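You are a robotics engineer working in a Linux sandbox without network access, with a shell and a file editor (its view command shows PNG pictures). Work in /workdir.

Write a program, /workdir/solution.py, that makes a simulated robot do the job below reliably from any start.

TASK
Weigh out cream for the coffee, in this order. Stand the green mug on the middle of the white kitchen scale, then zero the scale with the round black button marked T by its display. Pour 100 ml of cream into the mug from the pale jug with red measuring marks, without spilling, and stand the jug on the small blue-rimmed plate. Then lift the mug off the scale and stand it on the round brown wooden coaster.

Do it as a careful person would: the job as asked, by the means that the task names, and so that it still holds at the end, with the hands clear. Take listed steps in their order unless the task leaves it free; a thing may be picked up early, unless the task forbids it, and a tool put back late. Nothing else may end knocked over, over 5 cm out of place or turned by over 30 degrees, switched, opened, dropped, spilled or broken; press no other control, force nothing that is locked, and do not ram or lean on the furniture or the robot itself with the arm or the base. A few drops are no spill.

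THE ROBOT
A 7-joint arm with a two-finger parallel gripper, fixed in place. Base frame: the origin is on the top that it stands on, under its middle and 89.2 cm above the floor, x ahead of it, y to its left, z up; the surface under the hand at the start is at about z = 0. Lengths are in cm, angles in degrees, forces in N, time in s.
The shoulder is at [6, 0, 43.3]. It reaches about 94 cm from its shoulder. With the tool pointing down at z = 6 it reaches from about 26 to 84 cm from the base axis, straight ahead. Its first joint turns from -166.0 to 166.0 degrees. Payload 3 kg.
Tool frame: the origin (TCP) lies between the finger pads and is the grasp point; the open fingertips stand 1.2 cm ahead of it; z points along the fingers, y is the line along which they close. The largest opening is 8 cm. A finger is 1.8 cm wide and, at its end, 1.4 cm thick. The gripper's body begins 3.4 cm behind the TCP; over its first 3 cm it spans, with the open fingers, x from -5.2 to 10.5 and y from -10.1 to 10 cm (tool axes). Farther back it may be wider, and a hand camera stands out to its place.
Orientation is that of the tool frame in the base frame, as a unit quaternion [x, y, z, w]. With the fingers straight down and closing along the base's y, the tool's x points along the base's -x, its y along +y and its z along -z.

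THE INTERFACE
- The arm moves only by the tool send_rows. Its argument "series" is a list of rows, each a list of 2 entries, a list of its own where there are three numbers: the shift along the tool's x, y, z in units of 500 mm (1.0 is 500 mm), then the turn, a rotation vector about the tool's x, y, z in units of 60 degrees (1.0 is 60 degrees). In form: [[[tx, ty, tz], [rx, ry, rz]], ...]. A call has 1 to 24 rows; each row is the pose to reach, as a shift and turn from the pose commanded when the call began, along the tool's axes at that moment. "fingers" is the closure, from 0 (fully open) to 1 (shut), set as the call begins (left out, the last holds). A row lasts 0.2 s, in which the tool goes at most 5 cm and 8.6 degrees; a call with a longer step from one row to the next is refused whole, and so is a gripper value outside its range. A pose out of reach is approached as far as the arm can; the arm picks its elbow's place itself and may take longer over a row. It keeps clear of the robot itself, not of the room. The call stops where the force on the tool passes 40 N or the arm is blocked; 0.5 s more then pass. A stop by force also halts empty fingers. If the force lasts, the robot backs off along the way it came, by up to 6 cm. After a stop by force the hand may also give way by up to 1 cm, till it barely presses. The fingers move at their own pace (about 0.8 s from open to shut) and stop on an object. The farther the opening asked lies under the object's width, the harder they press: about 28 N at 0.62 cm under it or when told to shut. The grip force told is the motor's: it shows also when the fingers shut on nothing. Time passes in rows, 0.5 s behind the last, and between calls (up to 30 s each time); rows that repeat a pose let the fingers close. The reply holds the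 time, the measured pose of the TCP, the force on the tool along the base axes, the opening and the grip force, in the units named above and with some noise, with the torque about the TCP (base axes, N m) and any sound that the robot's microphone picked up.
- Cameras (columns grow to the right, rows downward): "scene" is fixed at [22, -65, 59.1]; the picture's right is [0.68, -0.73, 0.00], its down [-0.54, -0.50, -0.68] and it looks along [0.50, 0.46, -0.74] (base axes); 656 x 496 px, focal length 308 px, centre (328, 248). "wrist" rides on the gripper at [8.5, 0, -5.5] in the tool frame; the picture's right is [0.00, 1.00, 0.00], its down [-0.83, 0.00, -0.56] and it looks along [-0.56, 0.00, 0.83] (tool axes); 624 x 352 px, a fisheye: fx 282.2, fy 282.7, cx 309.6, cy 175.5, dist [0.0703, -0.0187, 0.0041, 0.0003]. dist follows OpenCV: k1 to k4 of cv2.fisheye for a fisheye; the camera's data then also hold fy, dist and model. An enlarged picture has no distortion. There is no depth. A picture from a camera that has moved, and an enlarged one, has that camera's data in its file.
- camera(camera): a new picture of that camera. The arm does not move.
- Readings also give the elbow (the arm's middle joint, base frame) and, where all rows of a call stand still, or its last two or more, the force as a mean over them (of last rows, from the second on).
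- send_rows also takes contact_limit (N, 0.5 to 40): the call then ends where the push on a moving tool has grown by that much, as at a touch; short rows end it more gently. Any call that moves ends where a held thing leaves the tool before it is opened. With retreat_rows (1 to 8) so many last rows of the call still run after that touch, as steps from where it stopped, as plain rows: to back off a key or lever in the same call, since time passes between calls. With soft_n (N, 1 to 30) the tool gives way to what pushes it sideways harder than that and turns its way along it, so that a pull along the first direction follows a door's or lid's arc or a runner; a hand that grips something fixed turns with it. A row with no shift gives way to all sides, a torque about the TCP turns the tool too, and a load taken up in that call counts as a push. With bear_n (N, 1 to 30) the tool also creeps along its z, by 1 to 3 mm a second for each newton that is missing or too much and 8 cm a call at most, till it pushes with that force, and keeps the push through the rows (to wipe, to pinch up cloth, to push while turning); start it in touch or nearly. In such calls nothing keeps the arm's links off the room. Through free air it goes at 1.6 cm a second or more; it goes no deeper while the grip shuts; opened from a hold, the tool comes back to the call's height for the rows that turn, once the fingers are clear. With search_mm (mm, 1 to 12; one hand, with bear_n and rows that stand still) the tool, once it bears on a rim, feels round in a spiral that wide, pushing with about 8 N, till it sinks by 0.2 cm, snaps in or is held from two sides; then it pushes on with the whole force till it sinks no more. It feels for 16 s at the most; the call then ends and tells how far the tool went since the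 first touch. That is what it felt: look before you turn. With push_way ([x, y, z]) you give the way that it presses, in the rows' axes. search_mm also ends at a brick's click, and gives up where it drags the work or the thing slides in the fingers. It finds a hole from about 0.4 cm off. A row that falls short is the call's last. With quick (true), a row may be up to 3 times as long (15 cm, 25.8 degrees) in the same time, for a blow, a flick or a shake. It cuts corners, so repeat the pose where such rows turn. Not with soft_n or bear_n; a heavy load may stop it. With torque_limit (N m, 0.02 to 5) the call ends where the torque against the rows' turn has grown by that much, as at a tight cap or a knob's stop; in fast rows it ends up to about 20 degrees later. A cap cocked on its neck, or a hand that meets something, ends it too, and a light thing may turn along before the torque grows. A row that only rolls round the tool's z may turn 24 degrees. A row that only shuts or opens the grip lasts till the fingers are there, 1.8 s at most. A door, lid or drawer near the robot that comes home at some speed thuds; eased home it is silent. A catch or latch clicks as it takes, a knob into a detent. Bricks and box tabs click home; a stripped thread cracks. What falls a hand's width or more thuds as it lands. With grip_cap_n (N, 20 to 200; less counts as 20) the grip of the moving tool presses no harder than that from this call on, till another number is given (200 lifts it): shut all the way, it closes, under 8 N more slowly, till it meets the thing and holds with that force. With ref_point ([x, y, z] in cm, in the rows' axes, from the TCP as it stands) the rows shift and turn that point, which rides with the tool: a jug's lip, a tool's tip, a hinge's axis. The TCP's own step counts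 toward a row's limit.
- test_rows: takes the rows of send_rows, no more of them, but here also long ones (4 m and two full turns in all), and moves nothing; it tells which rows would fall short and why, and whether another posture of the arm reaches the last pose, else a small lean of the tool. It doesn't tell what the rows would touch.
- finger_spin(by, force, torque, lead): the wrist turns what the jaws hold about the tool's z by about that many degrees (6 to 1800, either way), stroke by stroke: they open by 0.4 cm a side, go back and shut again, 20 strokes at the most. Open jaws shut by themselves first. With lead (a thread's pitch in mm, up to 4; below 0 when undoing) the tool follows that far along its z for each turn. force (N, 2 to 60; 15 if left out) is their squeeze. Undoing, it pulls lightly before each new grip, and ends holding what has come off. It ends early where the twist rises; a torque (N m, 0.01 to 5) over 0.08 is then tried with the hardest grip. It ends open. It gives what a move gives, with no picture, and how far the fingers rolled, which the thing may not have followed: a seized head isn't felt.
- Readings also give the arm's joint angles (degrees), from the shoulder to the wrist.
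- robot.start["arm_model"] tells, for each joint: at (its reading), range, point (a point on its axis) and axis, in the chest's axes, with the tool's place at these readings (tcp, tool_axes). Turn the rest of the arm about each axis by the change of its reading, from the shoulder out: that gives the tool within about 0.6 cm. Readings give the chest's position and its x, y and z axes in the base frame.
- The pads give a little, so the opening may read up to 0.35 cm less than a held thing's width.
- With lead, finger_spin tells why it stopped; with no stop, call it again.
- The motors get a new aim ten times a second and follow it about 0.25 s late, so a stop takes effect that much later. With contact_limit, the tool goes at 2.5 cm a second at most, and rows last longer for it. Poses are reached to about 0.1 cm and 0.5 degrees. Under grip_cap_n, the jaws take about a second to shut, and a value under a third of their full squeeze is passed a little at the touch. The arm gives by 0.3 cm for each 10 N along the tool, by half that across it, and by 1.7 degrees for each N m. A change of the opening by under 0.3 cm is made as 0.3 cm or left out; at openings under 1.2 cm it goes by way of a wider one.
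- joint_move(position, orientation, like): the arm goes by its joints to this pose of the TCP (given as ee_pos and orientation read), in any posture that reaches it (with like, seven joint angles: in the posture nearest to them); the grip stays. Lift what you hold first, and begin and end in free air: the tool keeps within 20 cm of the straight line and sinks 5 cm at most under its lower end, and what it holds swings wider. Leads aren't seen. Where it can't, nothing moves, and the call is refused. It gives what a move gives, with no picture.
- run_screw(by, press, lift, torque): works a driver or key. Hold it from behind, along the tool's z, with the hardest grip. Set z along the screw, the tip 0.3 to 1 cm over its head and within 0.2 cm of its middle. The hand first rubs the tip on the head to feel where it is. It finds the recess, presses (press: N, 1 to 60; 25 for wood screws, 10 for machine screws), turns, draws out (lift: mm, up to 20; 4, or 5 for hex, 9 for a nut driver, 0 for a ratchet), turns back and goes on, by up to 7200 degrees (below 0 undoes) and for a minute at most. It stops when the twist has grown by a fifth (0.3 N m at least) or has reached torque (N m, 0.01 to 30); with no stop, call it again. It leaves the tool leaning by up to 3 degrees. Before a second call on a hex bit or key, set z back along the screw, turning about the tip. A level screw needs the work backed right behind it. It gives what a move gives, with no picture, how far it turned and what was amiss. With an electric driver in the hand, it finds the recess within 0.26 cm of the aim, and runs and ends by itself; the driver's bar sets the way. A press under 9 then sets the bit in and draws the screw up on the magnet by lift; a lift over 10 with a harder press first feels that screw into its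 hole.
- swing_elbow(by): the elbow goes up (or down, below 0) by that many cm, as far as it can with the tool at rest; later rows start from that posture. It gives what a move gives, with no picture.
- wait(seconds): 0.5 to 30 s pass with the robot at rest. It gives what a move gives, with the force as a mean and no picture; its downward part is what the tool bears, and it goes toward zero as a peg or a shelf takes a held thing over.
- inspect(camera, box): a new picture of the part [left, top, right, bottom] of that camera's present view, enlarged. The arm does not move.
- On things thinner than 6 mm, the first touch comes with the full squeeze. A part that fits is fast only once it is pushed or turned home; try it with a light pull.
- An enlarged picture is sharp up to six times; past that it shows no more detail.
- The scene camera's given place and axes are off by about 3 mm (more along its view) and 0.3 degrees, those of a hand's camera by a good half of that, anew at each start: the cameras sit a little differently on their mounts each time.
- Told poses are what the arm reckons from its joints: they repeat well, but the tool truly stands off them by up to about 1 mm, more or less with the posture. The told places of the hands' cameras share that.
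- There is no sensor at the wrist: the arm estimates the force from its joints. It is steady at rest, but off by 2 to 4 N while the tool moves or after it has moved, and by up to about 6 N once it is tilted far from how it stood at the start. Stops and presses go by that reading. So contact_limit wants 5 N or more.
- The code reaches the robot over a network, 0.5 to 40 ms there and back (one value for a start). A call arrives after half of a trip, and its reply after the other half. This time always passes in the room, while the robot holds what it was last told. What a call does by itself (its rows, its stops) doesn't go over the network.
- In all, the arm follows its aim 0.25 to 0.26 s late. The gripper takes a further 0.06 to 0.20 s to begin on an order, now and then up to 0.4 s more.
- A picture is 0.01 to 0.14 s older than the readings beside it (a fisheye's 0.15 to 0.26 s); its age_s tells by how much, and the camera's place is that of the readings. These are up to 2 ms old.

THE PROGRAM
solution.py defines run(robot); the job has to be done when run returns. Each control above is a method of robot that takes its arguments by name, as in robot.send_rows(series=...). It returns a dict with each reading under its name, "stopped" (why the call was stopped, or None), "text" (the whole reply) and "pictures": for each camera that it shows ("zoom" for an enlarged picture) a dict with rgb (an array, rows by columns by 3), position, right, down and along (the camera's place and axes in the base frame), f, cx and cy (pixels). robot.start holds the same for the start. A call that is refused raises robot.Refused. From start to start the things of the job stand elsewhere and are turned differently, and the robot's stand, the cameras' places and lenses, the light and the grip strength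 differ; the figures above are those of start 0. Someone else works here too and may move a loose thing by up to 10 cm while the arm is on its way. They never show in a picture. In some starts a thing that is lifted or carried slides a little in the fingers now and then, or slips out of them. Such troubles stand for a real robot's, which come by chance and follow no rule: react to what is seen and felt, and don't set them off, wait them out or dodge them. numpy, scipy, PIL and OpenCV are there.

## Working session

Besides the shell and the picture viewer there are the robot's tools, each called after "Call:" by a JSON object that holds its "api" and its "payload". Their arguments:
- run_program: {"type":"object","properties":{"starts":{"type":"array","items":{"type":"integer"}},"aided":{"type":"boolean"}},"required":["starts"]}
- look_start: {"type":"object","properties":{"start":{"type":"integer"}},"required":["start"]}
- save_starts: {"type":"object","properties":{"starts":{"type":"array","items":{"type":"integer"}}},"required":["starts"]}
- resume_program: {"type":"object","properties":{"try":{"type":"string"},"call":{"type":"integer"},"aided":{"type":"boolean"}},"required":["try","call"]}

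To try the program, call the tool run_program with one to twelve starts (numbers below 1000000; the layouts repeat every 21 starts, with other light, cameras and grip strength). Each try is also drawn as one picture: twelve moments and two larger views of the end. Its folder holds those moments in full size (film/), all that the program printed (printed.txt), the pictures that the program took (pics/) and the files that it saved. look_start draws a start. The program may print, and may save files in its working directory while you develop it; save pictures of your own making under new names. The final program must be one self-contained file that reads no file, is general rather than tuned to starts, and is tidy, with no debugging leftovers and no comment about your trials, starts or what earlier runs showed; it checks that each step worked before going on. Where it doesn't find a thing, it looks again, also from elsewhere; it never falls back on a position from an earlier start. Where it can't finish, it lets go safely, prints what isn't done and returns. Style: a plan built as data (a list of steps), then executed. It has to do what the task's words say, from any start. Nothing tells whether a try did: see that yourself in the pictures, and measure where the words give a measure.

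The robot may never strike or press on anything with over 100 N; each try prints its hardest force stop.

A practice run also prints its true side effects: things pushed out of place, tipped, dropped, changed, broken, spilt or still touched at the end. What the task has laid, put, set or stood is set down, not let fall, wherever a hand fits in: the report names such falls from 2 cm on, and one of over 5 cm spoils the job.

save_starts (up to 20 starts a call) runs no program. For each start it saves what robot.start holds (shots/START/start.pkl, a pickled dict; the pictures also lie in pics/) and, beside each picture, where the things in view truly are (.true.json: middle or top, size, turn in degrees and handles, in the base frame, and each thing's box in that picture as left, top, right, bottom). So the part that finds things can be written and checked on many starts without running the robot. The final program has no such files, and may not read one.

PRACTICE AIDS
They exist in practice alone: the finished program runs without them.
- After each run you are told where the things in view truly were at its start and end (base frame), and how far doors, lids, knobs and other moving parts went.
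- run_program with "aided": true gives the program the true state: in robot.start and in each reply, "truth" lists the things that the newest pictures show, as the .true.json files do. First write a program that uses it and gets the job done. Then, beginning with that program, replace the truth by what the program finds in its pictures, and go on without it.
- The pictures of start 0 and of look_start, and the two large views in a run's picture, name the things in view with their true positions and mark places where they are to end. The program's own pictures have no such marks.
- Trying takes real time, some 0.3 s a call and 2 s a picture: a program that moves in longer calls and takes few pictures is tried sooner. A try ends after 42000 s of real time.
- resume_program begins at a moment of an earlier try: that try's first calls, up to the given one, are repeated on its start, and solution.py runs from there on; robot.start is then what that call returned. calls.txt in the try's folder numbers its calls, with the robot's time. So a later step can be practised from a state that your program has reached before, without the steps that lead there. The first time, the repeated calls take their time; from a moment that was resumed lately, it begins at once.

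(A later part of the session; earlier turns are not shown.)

```bash
cd /workdir && ls && ls src dev && cat dev/build.sh && wc -l src/* solution.py && cmp solution.py dev/solution_021.py; ls runs | tail -30
```

```text
dev
pics
runs
shots
solution.py
src
start0
dev:
base.py
bench.py
build.sh
crop.py
crutch.py
ctl.py
drop2d.py
e1.py
e2.py
e3.py
e4.py
e5.py
e6.py
ed.py
endcheck.py
exp1.py
exp2.py
fitnull.py
flow.py
glyphs.py
hooks.py
inhand.pkl
lay.py
lib.py
m.png
m2.png
meas.py
mock.py
mont.py
ov.py
ov0.png
ov1.png
ov2.png
ov3.png
p
show.py
showlog.py
solution_021.py
src_v1
src_v2
st.py
t1.py
t10.py
t11.py
t12.py
t13.py
t14.py
t15.py
t16.py
t17.py
t18.py
t19.py
t2.py
t20.py
t21.py
t22.py
t23.py
t24.py
t3.py
t4.py
t5.py
t6.py
t7.py
t8.py
t9.py
tdet.py
tplan.py
view.py

src:
a_head.py
b_sight.py
c_plan.py
d_arm.py
e_job.py
#!/bin/sh
# build.sh [dev]: joins the parts into solution.py
cd /workdir
python3 - "$@" <<'P'
import sys,glob
s='\n\n\n'.join(open(f).read().strip('\n') for f in sorted(glob.glob('src/*.py')))+'\n'
for f in sys.argv[1:]: s+=open('dev/%s.py'%f).read()
compile(s,'solution.py','exec'); open('solution.py','w').write(s); print(s.count('\n'),'lines')
P
   174 src/a_head.py
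   375 src/b_sight.py
   500 src/c_plan.py
   149 src/d_arm.py
   543 src/e_job.py
  1619 solution.py
  3360 total
018_start59
018_start60
021_start210
021_start211
021_start212
021_start214
021_start215
021_start216
021_start218
021_start219
021_start220
021_start224
021_start229
021_start230
022_start210
022_start232
022_start233
022_start236
022_start238
022_start239
022_start240
022_start242
023_start231
023_start235
023_start237
023_start241
023_start243
023_start244
023_start246
023_start247
```

```bash
cd /workdir && cat runs/023_start231/notes.txt | head -150
```

```text
   look scale True 0.81 err 0.16 dz 0.0 yaw -0 t 9.2
   look plate True 0.84 err 0.40 dz 0.0 yaw 0 t 13.6
   look mug True 0.70 err 0.14 dz 0.0 yaw -1 t 20.0
   look coaster True 0.73 err 0.25 dz 0.0 yaw 0 t 24.1
   look jug True 0.73 err 0.27 dz 0.0 yaw -1 t 28.0
Done: find the things.
   pin mug 0.72 err 0.08 dz 0.0 yaw -1
   [truth] mug moved [32.8  0.7  0. ] -> [24.2  0.   0. ] yaw 5->5 tilt 0 t 38.0 tcp [32.93, -2.79, 12.79]
   pin mug -0.33 err 8.55 dz 0.0 yaw -1
Trying to stand the mug on the middle of the scale: the mug is no longer where it was.
   lying [23.8  0.4  4.6] [336.  93.] 0.38 true tilt 0
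   look mug True 0.58 err 0.24 dz 0.0 yaw -1 t 49.7
   pin mug 0.50 err 0.23 dz 0.0 yaw -1
   pin mug 0.20 err 0.23 dz 0.0 yaw -1
Trying to stand the mug on the middle of the scale: the mug is no longer where it was.
   lying [24.  -0.2  4.6] [214.  98.] 0.44 true tilt 0
   look mug True 0.67 err 0.18 dz 0.0 yaw -1 t 72.9
   pin mug 0.52 err 0.30 dz 0.0 yaw -1
   pin mug 0.19 err 0.30 dz 0.0 yaw -1
Trying to stand the mug on the middle of the scale: the mug is no longer where it was.
   lying [23.6 -0.6  4.7] [37. 99.] 0.47 true tilt 0
   look mug True 0.68 err 0.23 dz 0.0 yaw -1 t 93.5
   pin mug 0.51 err 0.11 dz 0.0 yaw -1
   pin mug 0.17 err 0.11 dz 0.0 yaw -1
   [hang] mug [ 0.4  0.4 -4.2] tilt 7 of 0 z 4.6 gap 0.0 21.4 t 108.4
   [stopped] send_rows stopped in row 8: the held thing left the tool; the commanded pose is now the measured one t 108.4
Trying to stand the mug on the middle of the scale: a move was cut short (stopped in row 8: the held thing left the tool; the commanded pose is now the measured one).
   [hang] mug [-0.3  0.6 -4.6] tilt 0 of 0 z 4.6 gap 0.0 22.1 t 110.4
   lying [23.1 -0.9  4.7] [38. 98.] 0.46 true tilt 0
   look mug True 0.66 err 0.18 dz 0.0 yaw 1 t 122.4
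   pin mug 0.48 err 0.12 dz 0.0 yaw 1
   pin mug 0.22 err 0.12 dz 0.0 yaw 1
   [hang] mug [0.1 0.3 0.2] tilt 3 of 0 z 4.6 gap 0.62 27.8 t 138.0
   grip mug gap 0.62 sag 0.5/0.0 d [ 0.07  0.27 -0.14] tilt 3 yaw 2 t 138.0
   [hang] mug [-4.   0.3 -5. ] tilt 80 of 0 z 4.6 gap 0.0 21.5 t 140.9
   [stopped] send_rows stopped in row 10: the held thing left the tool; the commanded pose is now the measured one t 140.9
Trying to stand the mug on the middle of the scale: a move was cut short (stopped in row 10: the held thing left the tool; the commanded pose is now the measured one).
   [hang] mug [-4.2 -0.1 -5.2] tilt 81 of 0 z 4.6 gap 0.0 22.1 t 143.0
   lying [ 35.  -16.9   4.8] [302.  82.] 0.77 true tilt 81
The mug lies on its side.
   closer [ 35.  -16.9   4.9] [302.  81.] 0.79
   [hang] mug [0.2 0.1 0.4] tilt 81 of 81 z 6.7 gap 0.66 28.1 t 169.8
   swing 0 true tilt 5
   grip mug gap 0.66 sag 0.1/0.0 d [ 0.22  0.08 -0.29] tilt 5 yaw -1 t 180.5
   grip mug gap 0.66 sag 2.7/2.7 d [0.19 0.02 2.47] tilt 5 yaw -1 t 183.2
   pin scale 0.70 err 0.18 dz 0.0 yaw 0
   [hang] mug [0.2 0.  3.2] tilt 5 of 0 z 1.9 gap 0.66 28.1 t 184.7
   [hang] mug [-0.1  0.3  2.7] tilt 0 of 0 z -0.9 gap 2.46 0.1 t 194.3
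   look mug True 0.76 err 0.36 dz 0.0 yaw 1 t 199.8
Done: stand the mug on the middle of the scale.
   real 754 s, cpu 30 s, sim 200 s, calls 118
```

```bash
cd /workdir && cat src/a_head.py src/b_sight.py
```

```text
"""Weigh 100 ml of cream into the green mug.

Mug and jug are both wider than the jaws and swing when pinched by their handles, so they
are held by the wall, just under the rim. Things are found by fitting their outlines to the
pictures; every arm motion is simulated before it is sent; the pour is steered by the scale's
display. Lengths are in cm and angles in radians unless a name or comment says otherwise.
"""
import contextlib
import copy
import functools
from dataclasses import dataclass, replace

import cv2
import numpy as np
from scipy.spatial.transform import Rotation

rad = np.radians
UP = np.array([0.0, 0.0, 1.0])

TARGET_GRAMS = 100          # cream weighs 1 g per ml
TOLERANCE_GRAMS = 5


class Trouble(Exception):
    """A step did not work out; it may be tried again."""


class NoWay(Trouble):
    """The arm cannot get there; nothing has moved."""


class Hopeless(Trouble):
    """Going on could only do harm."""


# ---------------------------------------------------------------------------------------------
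# Shapes of the things
# ---------------------------------------------------------------------------------------------

@dataclass(frozen=True)
class Vessel:
    profile: tuple          # (radius, height) of the outside, from foot to rim
    handle: tuple           # (radius, height) along the handle's centre line
    wall: float
    pinch_radius: float     # where the middle of the wall lies between the pads
    pinch_depth: float      # how far under the rim the TCP goes
    flare: float            # the wall's outward slope there

    @property
    def rim(self):
        return self.profile[-1][0]

    @property
    def height(self):
        return self.profile[-1][1]

    @property
    def girth(self):
        return max(r for r, _ in self.profile)


VESSELS = {
    "mug": Vessel(profile=((3.3, 0.0), (4.6, 1.9), (4.75, 4.0), (4.2, 6.0), (3.65, 8.1), (3.95, 9.8)),
                  handle=((4.3, 8.25), (6.1, 8.25), (7.2, 7.5), (7.6, 5.0), (7.2, 4.1), (5.0, 2.5)),
                  wall=0.45, pinch_radius=3.55, pinch_depth=0.8, flare=rad(8)),
    "jug": Vessel(profile=((4.15, 0.0), (4.2, 4.0), (4.25, 8.0), (4.3, 12.0)),
                  handle=((4.6, 10.0), (6.9, 10.0), (7.9, 9.2), (8.0, 4.8), (7.4, 3.9), (4.6, 3.1)),
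                  wall=0.2, pinch_radius=4.15, pinch_depth=1.8, flare=0.0),
}
HANDLE_RADIUS = 0.57
BELLY = 4.0                 # height of the mug's widest part; a lying mug is placed by the middle of that
DISCS = {"plate": ((6.0, 0.0), (8.8, 1.6), (8.8, 2.0)), "coaster": ((4.6, 0.0), (4.6, 0.8))}     # profiles
FOOTPRINT = {"scale": 8.5, "plate": 8.8, "mug": 4.7, "jug": 4.3, "coaster": 4.6}
# The scale's frame: x runs along the display's text, y from the display to the pan.
SCALE_HALF, SCALE_CORNER, SCALE_TOP = (8.5, 11.0), 2.0, 1.8
PAN = np.array([0.0, 1.8, SCALE_TOP])
BUTTON = np.array([5.5, -8.6, 2.1])
DISPLAY, DISPLAY_HALF = np.array([0.0, -8.6, SCALE_TOP]), (3.0, 1.2)


@dataclass
class Thing:
    """Where a thing stands: the middle of its foot, and the way its handle or x axis points."""
    name: str
    at: np.ndarray
    yaw: float = 0.0
    score: float = 0.0

    def point(self, local):
        return self.at + np.asarray(local) @ turn_z(self.yaw).T

    @property
    def top(self):
        """The place on it where a vessel is to stand."""
        if self.name == "scale":
            return self.point(PAN)
        return self.at + DISCS[self.name][-1][1] * UP


# ---------------------------------------------------------------------------------------------
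# Geometry
# ---------------------------------------------------------------------------------------------

def unit(v):
    return v / np.maximum(np.linalg.norm(v, axis=-1, keepdims=True), 1e-9)


def heading(angle):
    return np.stack([np.cos(angle), np.sin(angle), np.zeros_like(angle, dtype=float)], -1)


def bearing(v):
    return np.arctan2(v[..., 1], v[..., 0])


def wrap(angle):
    return (angle + np.pi) % (2 * np.pi) - np.pi


def apart(a, b):
    """Level distance."""
    return np.linalg.norm((a - b)[..., :2], axis=-1)


def turn_about(axis, angle):
    angle = np.asarray(angle, float)
    i, j = (axis + 1) % 3, (axis + 2) % 3
    m = np.zeros(angle.shape + (3, 3))
    m[..., axis, axis] = 1
    m[..., i, i] = m[..., j, j] = np.cos(angle)
    m[..., j, i] = np.sin(angle)
    m[..., i, j] = -m[..., j, i]
    return m


def turn_y(angle):
    return turn_about(1, angle)


def turn_z(angle):
    return turn_about(2, angle)


def apply(m, v):
    return (m @ v[..., None])[..., 0]


def inverse(m):
    return np.swapaxes(m, -1, -2)


def combinations(*axes):
    return [a.ravel() for a in np.meshgrid(*axes, indexing="ij")]


def ramp(value, low, high):
    """0 at low, 1 at high."""
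    return np.clip((value - low) / (high - low), 0, 1)


def key(at, yaw, tilt=0.0):
    """The pose of a frame as (x, y, z, yaw, tilt); its z axis tilts toward the yaw."""
    at, yaw, tilt = np.asarray(at, float), np.asarray(yaw, float), np.asarray(tilt, float)
    shape = np.broadcast_shapes(at.shape[:-1], yaw.shape, tilt.shape)
    return np.concatenate([np.broadcast_to(at, shape + (3,)), np.broadcast_to(yaw, shape)[..., None],
                           np.broadcast_to(tilt, shape)[..., None]], -1)


def raised(keys, height):
    return keys + np.multiply.outer(height, [0, 0, 1, 0, 0])


def key_axes(keys):
    return turn_z(keys[..., 3]) @ turn_y(keys[..., 4])
# ---------------------------------------------------------------------------------------------
# Seeing: outlines of the known shapes are laid over the pictures and moved until they fit
# ---------------------------------------------------------------------------------------------

# Colours are (log brightness, warmth, greenness): the ranges in which each thing's colour lies
# once the camera's cast is taken out, and how the thing differs from what is round it.
SCALE_COLOUR = np.array([5.3, 0.0, 0.02])
WHITE, WHITE_IN_ANY_LIGHT = ((4.8, -0.3, -0.08), (5.9, 0.25, 0.14)), ((4.7, -0.5, -0.15), (5.9, 0.42, 0.2))
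CREAM, SHADED_CREAM = ((4.4, -0.25, -0.05), (5.9, 0.32, 0.17)), ((3.9, -0.15, 0.03), (5.0, 0.35, 0.2))
GREEN, BLACK = ((2.0, -0.5, 0.17), (5.4, 0.8, 1.5)), ((2.0, -0.5, -0.1), (3.9, 0.5, 1.5))
YELLOW = ((4.4, 0.15, 0.07), (5.6, 0.8, 0.33))
COLOURS = {"scale": [WHITE_IN_ANY_LIGHT], "plate": [WHITE], "jug": [CREAM],
           "mug": [GREEN, BLACK, SHADED_CREAM], "coaster": [YELLOW]}
CONTRAST = {"scale": (0, -8, 0), "plate": (0, -8, 0), "jug": (0, -9, 0),
            "mug": (-1.5, 0, 6.0), "coaster": (-2.0, 2.0, 8.0)}
BALL = 1.08 * unit(np.array([p for p in np.ndindex(3, 3, 3) if p != (1, 1, 1)]) - 1.0)


def ring(radius, height, half=(0.0, 0.0)):
    """A level circle, or a rectangle with corners rounded by radius."""
    round_ = heading((np.arange(48) + 0.5) * np.pi / 24)
    return radius * round_ + np.sign(round_) * [*half, 0] + height * UP


def body_pieces(name):
    """Point clouds whose convex hulls make up a thing, less its handle."""
    if name == "scale":
        rings = [ring(SCALE_CORNER, z, np.subtract(SCALE_HALF, SCALE_CORNER)) for z in (0.4, SCALE_TOP)]
    else:
        rings = [ring(r, z) for r, z in (VESSELS[name].profile if name in VESSELS else DISCS[name])]
    return [np.vstack(pair) for pair in zip(rings, rings[1:])]


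def handle_pieces(name):
    balls = [np.array([r, 0, z]) + HANDLE_RADIUS * BALL for r, z in VESSELS[name].handle] if name in VESSELS else []
    return [np.vstack(pair) for pair in zip(balls, balls[1:])]


def placed_pieces(name, at, axes):
    return [at + piece @ axes.T for piece in body_pieces(name) + handle_pieces(name)]


def fill_hull(canvas, pixels, value):
    hull = cv2.convexHull(np.round(8 * pixels).astype(np.int32))
    cv2.fillConvexPoly(canvas, hull, value, shift=3)


def outline(pieces, eye, count):
    """Points on the outline of the pieces as seen from eye, and the outward normals there."""
    cloud = np.vstack(pieces)
    along = unit(cloud.mean(0) - eye)
    right = unit(np.cross(along, [0.02, 0.03, 1]))
    axes = np.stack([right, np.cross(along, right), along], 1)

    def flat(points):
        local = (points - eye) @ axes
        return local[:, :2] / np.maximum(local[:, 2:], 0.5)

    zoom = 190 / np.abs(flat(cloud)).max()
    mask = np.zeros((401, 401), np.uint8)
    for piece in pieces:
        fill_hull(mask, 200 + zoom * flat(piece), 1)
    edge = max(cv2.findContours(mask, cv2.RETR_EXTERNAL, cv2.CHAIN_APPROX_NONE)[0], key=len)[:, 0] - 200.0
    pick = np.linspace(0, len(edge), count, endpoint=False).astype(int)
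    tangent = unit(np.roll(edge, -7, 0) - np.roll(edge, 7, 0))[pick]
    rays = unit(np.column_stack([edge[pick] / zoom, np.ones(count)]) @ axes.T)
    normals = unit(np.cross(rays, tangent @ axes[:, :2].T))
    # Each point gets the depth of the corner that lies nearest to its ray.
    depths = rays @ (cloud - eye).T
    nearest = np.argmax(depths / np.linalg.norm(cloud - eye, axis=1), 1)
    return eye + rays * depths[np.arange(count), nearest, None], normals


class Picture:
    def __init__(self, data):
        self.rgb = data["rgb"]
        self.eye = np.array(data["position"], float)
        self.axes = np.array([data["right"], data["down"], data["along"]], float).T
        self.focal = np.array([data["f"], data.get("fy", data["f"])])
        self.centre = np.array([data["cx"], data["cy"]]) - 0.5
        self.fisheye = data["dist"] if data.get("model") == "fisheye" else None
        self.size = np.array(self.rgb.shape[1::-1])
        self.cover = np.full(self.rgb.shape[:2], -1, np.float32)     # height of what is in the way
        self.cast = np.zeros(3, np.float32)
        self.blurred = {}
        if self.fisheye is not None:
            rows, columns = np.indices(self.cover.shape)
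            self.cover[np.hypot(columns - self.centre[0], rows - self.centre[1]) > 1.12 * self.focal[0]] = 1e3

    def pixels(self, points):
        local = (points - self.eye) @ self.axes
        if self.fisheye is None:
            return self.centre + self.focal * local[..., :2] / np.maximum(local[..., 2:], 0.1)
        aside = np.maximum(np.hypot(local[..., :1], local[..., 1:2]), 1e-9)
        angle = np.arctan2(aside, local[..., 2:])
        bent = angle * np.polyval([*self.fisheye[::-1], 1], angle * angle)
        return self.centre + self.focal * local[..., :2] * (bent / aside)

    def behind(self, pieces, in_front=False):
        """The same picture, with the parts that these pieces hide marked."""
        other = copy.copy(self)
        other.cover = self.cover.copy()
        for piece in pieces:
            ahead = piece[unit(piece - self.eye) @ self.axes[:, 2] > 0.15]
            if len(ahead) > 2:
                layer = np.full_like(other.cover, -1)
                fill_hull(layer, self.pixels(ahead), 1e3 if in_front else float(piece[:, 2].max()))
                np.maximum(other.cover, layer, out=other.cover)
        return other

    def colours(self, blur):
        """Log brightness, warmth and greenness, blurred by about so many pixels."""
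        level = int(np.round(2 * np.log2(np.clip(blur, 0.5, 12))))
        if level not in self.blurred:
            red, green, blue = cv2.split(np.log(self.rgb.astype(np.float32) + 12))
            maps = cv2.merge([(red + green + blue) / 3, red - blue, 2 * green - red - blue])
            self.blurred[level] = cv2.GaussianBlur(maps, (0, 0), 2 ** (level / 2))
        return self.blurred[level]

    def sample(self, image, points):
        """The image's values at a table of points, and which of the points are in view."""
        pixels = self.pixels(points).astype(np.float32)
        cover = cv2.remap(self.cover, pixels, None, cv2.INTER_NEAREST, borderValue=1e3)
        return cv2.remap(image, pixels, None, cv2.INTER_LINEAR), cover < points[..., 2] + 0.5

    def contrast(self, points, normals, reach, weights, palette=()):
        """Per row of edge points: the contrast across the edge, and how many of the points show.

        A point counts up to 1, less 1 if the colour just inside the edge is not in the palette.
        """
        pixels_per_cm = self.focal[0] / np.linalg.norm(points[0].mean(0) - self.eye)
        reach = max(reach, 0.9 / pixels_per_cm)
        colours = self.colours(0.5 * reach * pixels_per_cm)
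        inner, inner_seen = self.sample(colours, points - reach * normals)
        outer, outer_seen = self.sample(colours, points + reach * normals)
        scores, seen = np.tanh((inner - outer) @ np.float32(weights)), inner_seen & outer_seen
        if palette:
            inside, foreign = self.sample(self.colours(1.5), points - max(reach, 1.0) * normals)
            for low, high in palette:
                foreign &= cv2.inRange(inside - self.cast, low, high) == 0
            scores = scores - foreign
        return (seen * scores).sum(1), seen.sum(1)


def lip(name, eye, count, span):
    """The inner edge of a vessel's rim, where the shaded inside begins, to either side of the eye."""
    vessel = VESSELS[name]
    round_ = heading(bearing(eye) + np.linspace(-span, span, count))
    points = (vessel.rim - vessel.wall) * round_ + vessel.height * UP
    return points, unit(np.cross(points - eye, np.cross(UP, round_)))


def outer_edges(name, eye, count):
    edges = [(*outline(body_pieces(name), eye, count), CONTRAST[name], COLOURS[name])]
    return edges + ([(*lip(name, eye, count // 4, 1.2), (-6, 0, 0), ())] if name in VESSELS else [])


def rim_edges(name, eye, count):
    return [(*lip(name, eye, count, np.pi), (-10, 0, 0), COLOURS[name])]


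def held_edges(name, eye, count):
    return [(*outline(body_pieces(name), eye, count), CONTRAST[name], ()),
            (*lip(name, eye, count // 2, np.pi), (-8, 0, 0), ())]


def side_edges(name, eye, count):
    """Seen from the side the mug shows its pale neck and badge, and only greenness sets it off."""
    return [(*outline(body_pieces(name), eye, count), (0, 0, 9), COLOURS[name] + [YELLOW])]


def match(pictures, name, at, axes, reach, count, edges):
    """How well these edges of a thing fit the pictures (up to about 1) in each of several poses near each other."""
    total = seen = 0
    middle = len(at) // 2
    for picture in pictures:
        for points, normals, weights, palette in edges(name, (picture.eye - at[middle]) @ axes[middle], count):
            contrast, shown = picture.contrast(at[:, None] + points @ inverse(axes), normals @ inverse(axes),
                                               reach, weights, palette)
            total, seen = total + contrast, seen + shown
    return total / (seen + 0.12 * count)


def match_standing(pictures, name, at, yaw, reach, count):
    """The pale jug's rim is the surer mark once the jug is roughly placed, and the only one on white things."""
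    fit = functools.partial(match, pictures, name, at, turn_z(yaw), reach, count)
    if name == "jug" and at[0, 2] > 1:
        return fit(rim_edges)
    if name == "jug" and reach < 1:
        return np.maximum(fit(outer_edges), 0.85 * fit(rim_edges))
    return fit(outer_edges)


def best_near(pictures, name, centre, taken, half=12.0):
    """The best place for a thing in the square round centre, clear of the prisms that are taken."""
    x, y = combinations(*[np.arange(-half, half + 0.1, 1.0)] * 2)
    at = centre + np.stack([x, y, 0 * x], 1)
    crowded = prism_distance(at + 0.3 * UP, taken) < FOOTPRINT[name] - 1
    best = Thing(name, centre, score=-1.0)
    for yaw in rad(np.arange(0, 180, 10) if name == "scale" else [0]):
        scores = match_standing(pictures, name, at, yaw + 0 * x, 1.0, 32) - 2 * crowded
        if scores.max() > best.score:
            best = Thing(name, at[scores.argmax()], yaw, scores.max())
    return best


def refine(pictures, thing, tether=0.0):
    """Home in on the best fit by ever finer steps; each cm from the start costs tether."""
    x, y, turn = combinations(*[np.arange(-2, 3)] * 2, np.arange(-2, 3) if thing.name == "scale" else [0])
    fit = thing
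    for step in (0.5, 0.25, 0.12, 0.06, 0.03):
        at, yaw = fit.at + step * np.stack([x, y, 0 * x], 1), fit.yaw + turn * step / 12
        scores = match_standing(pictures, thing.name, at, yaw, max(1.2 * step, 0.2), 160)
        best = np.argmax(scores - tether * (apart(at, thing.at) + 8 * np.abs(yaw - thing.yaw)))
        fit = Thing(thing.name, at[best], yaw[best], scores[best])
    return fit


def sag(picture, name, at, axes, pinch):
    """How much lower a vessel hangs than at the pose (at, axes) in which it was pinched."""
    steps = np.stack(combinations(*[np.arange(-1, 2)] * 4), 1) * [0.4, rad(4), rad(4), rad(5)]
    fits = []
    for slide in (0.0, 0.9, 1.8, 2.7):
        best = np.array([slide, rad(2), 0, 0])      # slide down the wall; pitch, roll and yaw about the pinch
        for size in (1.0, 0.6, 0.5, 0.3, 0.25):
            poses = best + size * steps
            turn = turn_z(poses[:, 3]) @ turn_y(poses[:, 1]) @ turn_about(0, poses[:, 2])
            feet = pinch - apply(turn, pinch + poses[:, :1] * UP)
            scores = match([picture], name, at + feet @ axes.T, axes @ turn, max(0.4 * size, 0.15), 96, held_edges)
            scores = scores - np.abs(poses) @ [0.025, 0.36, 0.36, 0.24] - (poses[:, 0] < -0.3)
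            i = scores.argmax()
            best = poses[i]
        fits.append((scores[i], VESSELS[name].profile[0][0] * np.hypot(*turn[i, 2, :2]) - feet[i, 2]))
    return max(fits)[1]


def swing(picture, name, at, axes, tcp, tool_axes):
    """By what angle a vessel that was pinched at the pose (at, axes) has turned between the pads."""
    angles, shifts, scores = rad(np.arange(-48, 49, 4)), np.stack(combinations(*[[-0.6, 0, 0.6]] * 3), 1), []
    for turn in tool_axes @ turn_y(angles) @ tool_axes.T:
        feet = tcp + turn @ (at - tcp) + shifts
        scores.append(match([picture], name, feet, np.tile(turn @ axes, (len(feet), 1, 1)), 0.5, 96, held_edges).max())
    return angles[np.argmax(scores - 0.1 * np.abs(angles))]


def match_lying(pictures, keys, reach, count):
    axes = key_axes(keys)
    return match(pictures, "mug", keys[:, :3] - BELLY * axes[..., 2], axes, reach, count, side_edges)


def at_rest(lying, bases):
    """The lying mug's key with the height and tilt at which the table and the bases would bear it."""
    keys = key(lying[:3] * [1, 1, 0], lying[3], rad(np.arange(70, 116, 2)))
    radii, heights = np.array(VESSELS["mug"].profile).T
    skin = np.vstack([ring(np.interp(z, heights, radii), z - BELLY) for z in np.linspace(0, heights[-1], 11)])
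    points = keys[:, None, :3] + skin @ inverse(key_axes(keys))
    floors = [base.top[2] * (prism_distance(points * [1, 1, 0], prisms(base)) == 0) for base in bases]
    keys[:, 2] = (np.max(floors, 0) - points[..., 2]).max(1)
    return keys[np.argmin(keys[:, 2] + 0.5 * np.cos(keys[:, 4]))]


def refine_lying(pictures, lying, bases):
    """Home in on the key of the lying mug. Returns the key and its score."""
    steps = np.stack(combinations(*[np.arange(-1, 2)] * 5), 1) * [1, 1, 0.7, rad(8), rad(8)]
    for size in (0.8, 0.6, 0.5, 0.4, 0.3, 0.2, 0.12):
        keys = lying + size * steps
        unlikely = np.abs(keys - at_rest(lying, bases)) @ [0, 0, 0.05, 0, 0.4]
        scores = match_lying(pictures, keys, max(size, 0.2), 120) - unlikely
        lying = keys[scores.argmax()]
    return lying, scores.max()


def best_lying(pictures, centre, bases, half=12.0):
    """The key and score of the best fit of a mug on its side in the square round centre."""
    x, y = combinations(*[np.arange(-half, half + 0.1, 1.0)] * 2)
    at, fits = np.stack([centre[0] + x, centre[1] + y, 5.3 + 0 * x], 1), []
    for sector in rad(np.arange(0, 360, 15)).reshape(8, 3):
        keys = [key(at, yaw, rad(92)) for yaw in sector]
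        scores = np.concatenate([match_lying(pictures, same_yaw, 1.0, 48) for same_yaw in keys])
        fits.append(refine_lying(pictures, at_rest(np.vstack(keys)[scores.argmax()], bases), bases))
    return max(fits, key=lambda fit: fit[1])


def colour_cast(pictures, scale):
    """How far the colours of these pictures are off, going by the white scale; none if it is hidden."""
    points = scale.point(ring(1.0, SCALE_TOP, (5.0, 4.0)) + PAN * [1, 1, 0])[None]
    samples = [picture.sample(picture.colours(1.5), points) for picture in pictures]
    colours = np.vstack([colours[seen] for colours, seen in samples])
    return np.median(colours, axis=0) - SCALE_COLOUR if len(colours) > 12 else np.zeros(3)


def facing(picture, thing, last_yaw=None):
    """The thing with its true yaw, which its body's outline leaves open; last_yaw holds if no handle shows."""
    if thing.name == "scale":
        marks = np.array([BUTTON + [0.5, 0, 0], BUTTON - [0.5, 0, 0], DISPLAY + [2.6, 0, 0], DISPLAY - [2.6, 0, 0]])
        yaws = thing.yaw + np.array([0, np.pi])
        colours, seen = picture.sample(picture.colours(1), thing.at + marks @ inverse(turn_z(yaws)))
        return replace(thing, yaw=wrap(yaws[np.argmin(np.where(seen, colours[..., 0], 5.2).sum(1))]))
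    if thing.name in DISCS:
        return thing
    return replace(thing, yaw=handle_bearing(picture, thing.name, thing.at, np.eye(3), last_yaw))


def handle_bearing(picture, name, at, axes, last=None):
    """Which way the handle points in the frame (at, axes) of a vessel's body."""
    past_body = picture.behind([at + piece @ axes.T for piece in body_pieces(name)], in_front=True)
    bearings, scores = rad(np.arange(-180, 180, 4)), []
    for angle in bearings:
        handle = [at + piece @ (axes @ turn_z(angle)).T for piece in handle_pieces(name)]
        points, normals = outline(handle, picture.eye, 60)
        contrast, seen = past_body.contrast(points[None], normals[None], 0.4, CONTRAST[name])
        doubt = 0 if last is None else 5 * ramp(abs(wrap(angle - last)), 0, rad(30))
        scores.append(contrast[0] - 0.2 * seen[0] - doubt)
    return bearings[np.argmax(scores)]


# The display's signs 0 to 9, g and minus, side by side; a character is 0.12 cm.
FONT = """
...++++.......+++......++++......++++........+++...++++++++....++++....++++++++...+++++......++++....................
..######....+####....+######+..+######+.....+###+..#######+...######+.+########+.+######+..+######...................
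.+##++##+..######....###++###.+###++###.....####+..###+......+##++###..+++++###..###++###..###++##+..................
+##+..+##..+++###....##+..+##..++...+##....+####+..##+.......##+...+........##+.+##+..+##.+##+..+##...+###++#+.......
+##+..+##+....###.........+##.......###...+#####+..##++++...+##+...........+##...##+..+##.+##...+##+.+########.......
+##+..+##+....##+........+##+.....+###+...##.+##+..#######+.+######+......+##+...+##+###+.+##+..+##+.###..+###.......
+##+..+##+....###.......+###.....+###+...+#+.+##+..###+####.+#######+.....###.....######...###++###+.###...###.......
+##+..+##+....##+......+###.......+###+.+##..+##+..++...+##++##+..+##+...+##+....###++###..+#######+.##+...###..++++.
+##+..+##+....###.....+##+..........+##+###++####+.......##++##+..+##+...+##....+##+..+##+..+++++##+.##+...###..####.
+##+..+##.....###....+##+......++...+##+##########.+....+##++##+..+##+...##+....+##....##+......+##..###...###..++++.
.###.+##+.....###....###+.....+##+..+##+.+++++##+.+##+..###..###..+##...+##+....+##+..+##+.##+.+##+..###+.+###.......
..######...########++########+.#######+......+##+..#######+..+######+...+##+.....#######+..+######...+########.......
..+###+....+#######++########...+####+........++....+####+....++###+....+##.......+####+....+###+......++++###.......
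...........................................................................................................###.......
.....................................................................................................+##+++##+.......
......................................................................................................######+........
.......................................................................................................++++..........
"""
FONT_STEP, TEXT_WIDTH = 0.12, 5.13         # longer texts are shrunk to this width


@functools.cache
def display_texts():
    """Every reading from -999 to 999 g, and how the display would look for it, sharp and blurred."""
    sheet = np.array([[".+#".index(c) / 2 for c in row] for row in FONT.split()], np.float32)
    signs = dict(zip("0123456789g-", np.split(sheet, [*range(10, 101, 10), 111], 1)))
    signs[" "] = np.zeros((len(sheet), 5), np.float32)
    values, looks = np.arange(-999, 1000), []
    for value in values:
        text = np.hstack([signs[c] for c in f"{value} g"])
        size = min(1, TEXT_WIDTH / FONT_STEP / text.shape[1])
        warp = np.array([[size, 0, 23 - size * (text.shape[1] - 1) / 2], [0, size, 9 - size * 8]])
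        look = cv2.warpAffine(text, warp, (47, 19))
        looks.append([cv2.GaussianBlur(look, (0, 0), blur).ravel() for blur in (0.7, 1.4)])
    looks = np.array(looks)
    return values, unit(looks - looks.mean(2, keepdims=True))


def read_display(picture, scale):
    """The grams that the display shows, or None unless the reading is beyond doubt."""
    step = FONT_STEP / 3
    y, x = np.mgrid[2.8:-2.801:-step, -4.6:4.601:step]
    grid = scale.point(DISPLAY + np.dstack([x, y, 0 * x]))
    green, seen = picture.sample(picture.rgb[..., 1].astype(np.float32), grid)
    green = cv2.GaussianBlur(green, (0, 0), 1.2) + 1
    ground = cv2.morphologyEx(green, cv2.MORPH_CLOSE, np.ones((19, 19), np.uint8))
    panel = np.pad(np.zeros((61, 151), np.float32), 10, constant_values=1)
    top, left = np.add(cv2.minMaxLoc(cv2.matchTemplate(ground, panel, cv2.TM_CCOEFF_NORMED))[3][::-1], [13, 16])
    ink = 1 - green / ground
    crops = np.array([ink[top + dy:top + dy + 57:3, left + dx:left + dx + 141:3].ravel()
                      for dy in range(-5, 6) for dx in range(-5, 6)])
    values, looks = display_texts()
    likeness = (looks.reshape(-1, crops.shape[1]) @ unit(crops - crops.mean(1, keepdims=True)).T)
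    misfit = 1 - likeness.reshape(len(values), -1).max(1)
    best, second = np.argsort(misfit)[:2]
    sure = seen[top:top + 52, left:left + 141].all() and misfit[best] < min(0.12, 0.85 * misfit[second])
    return int(values[best]) if sure else None
```

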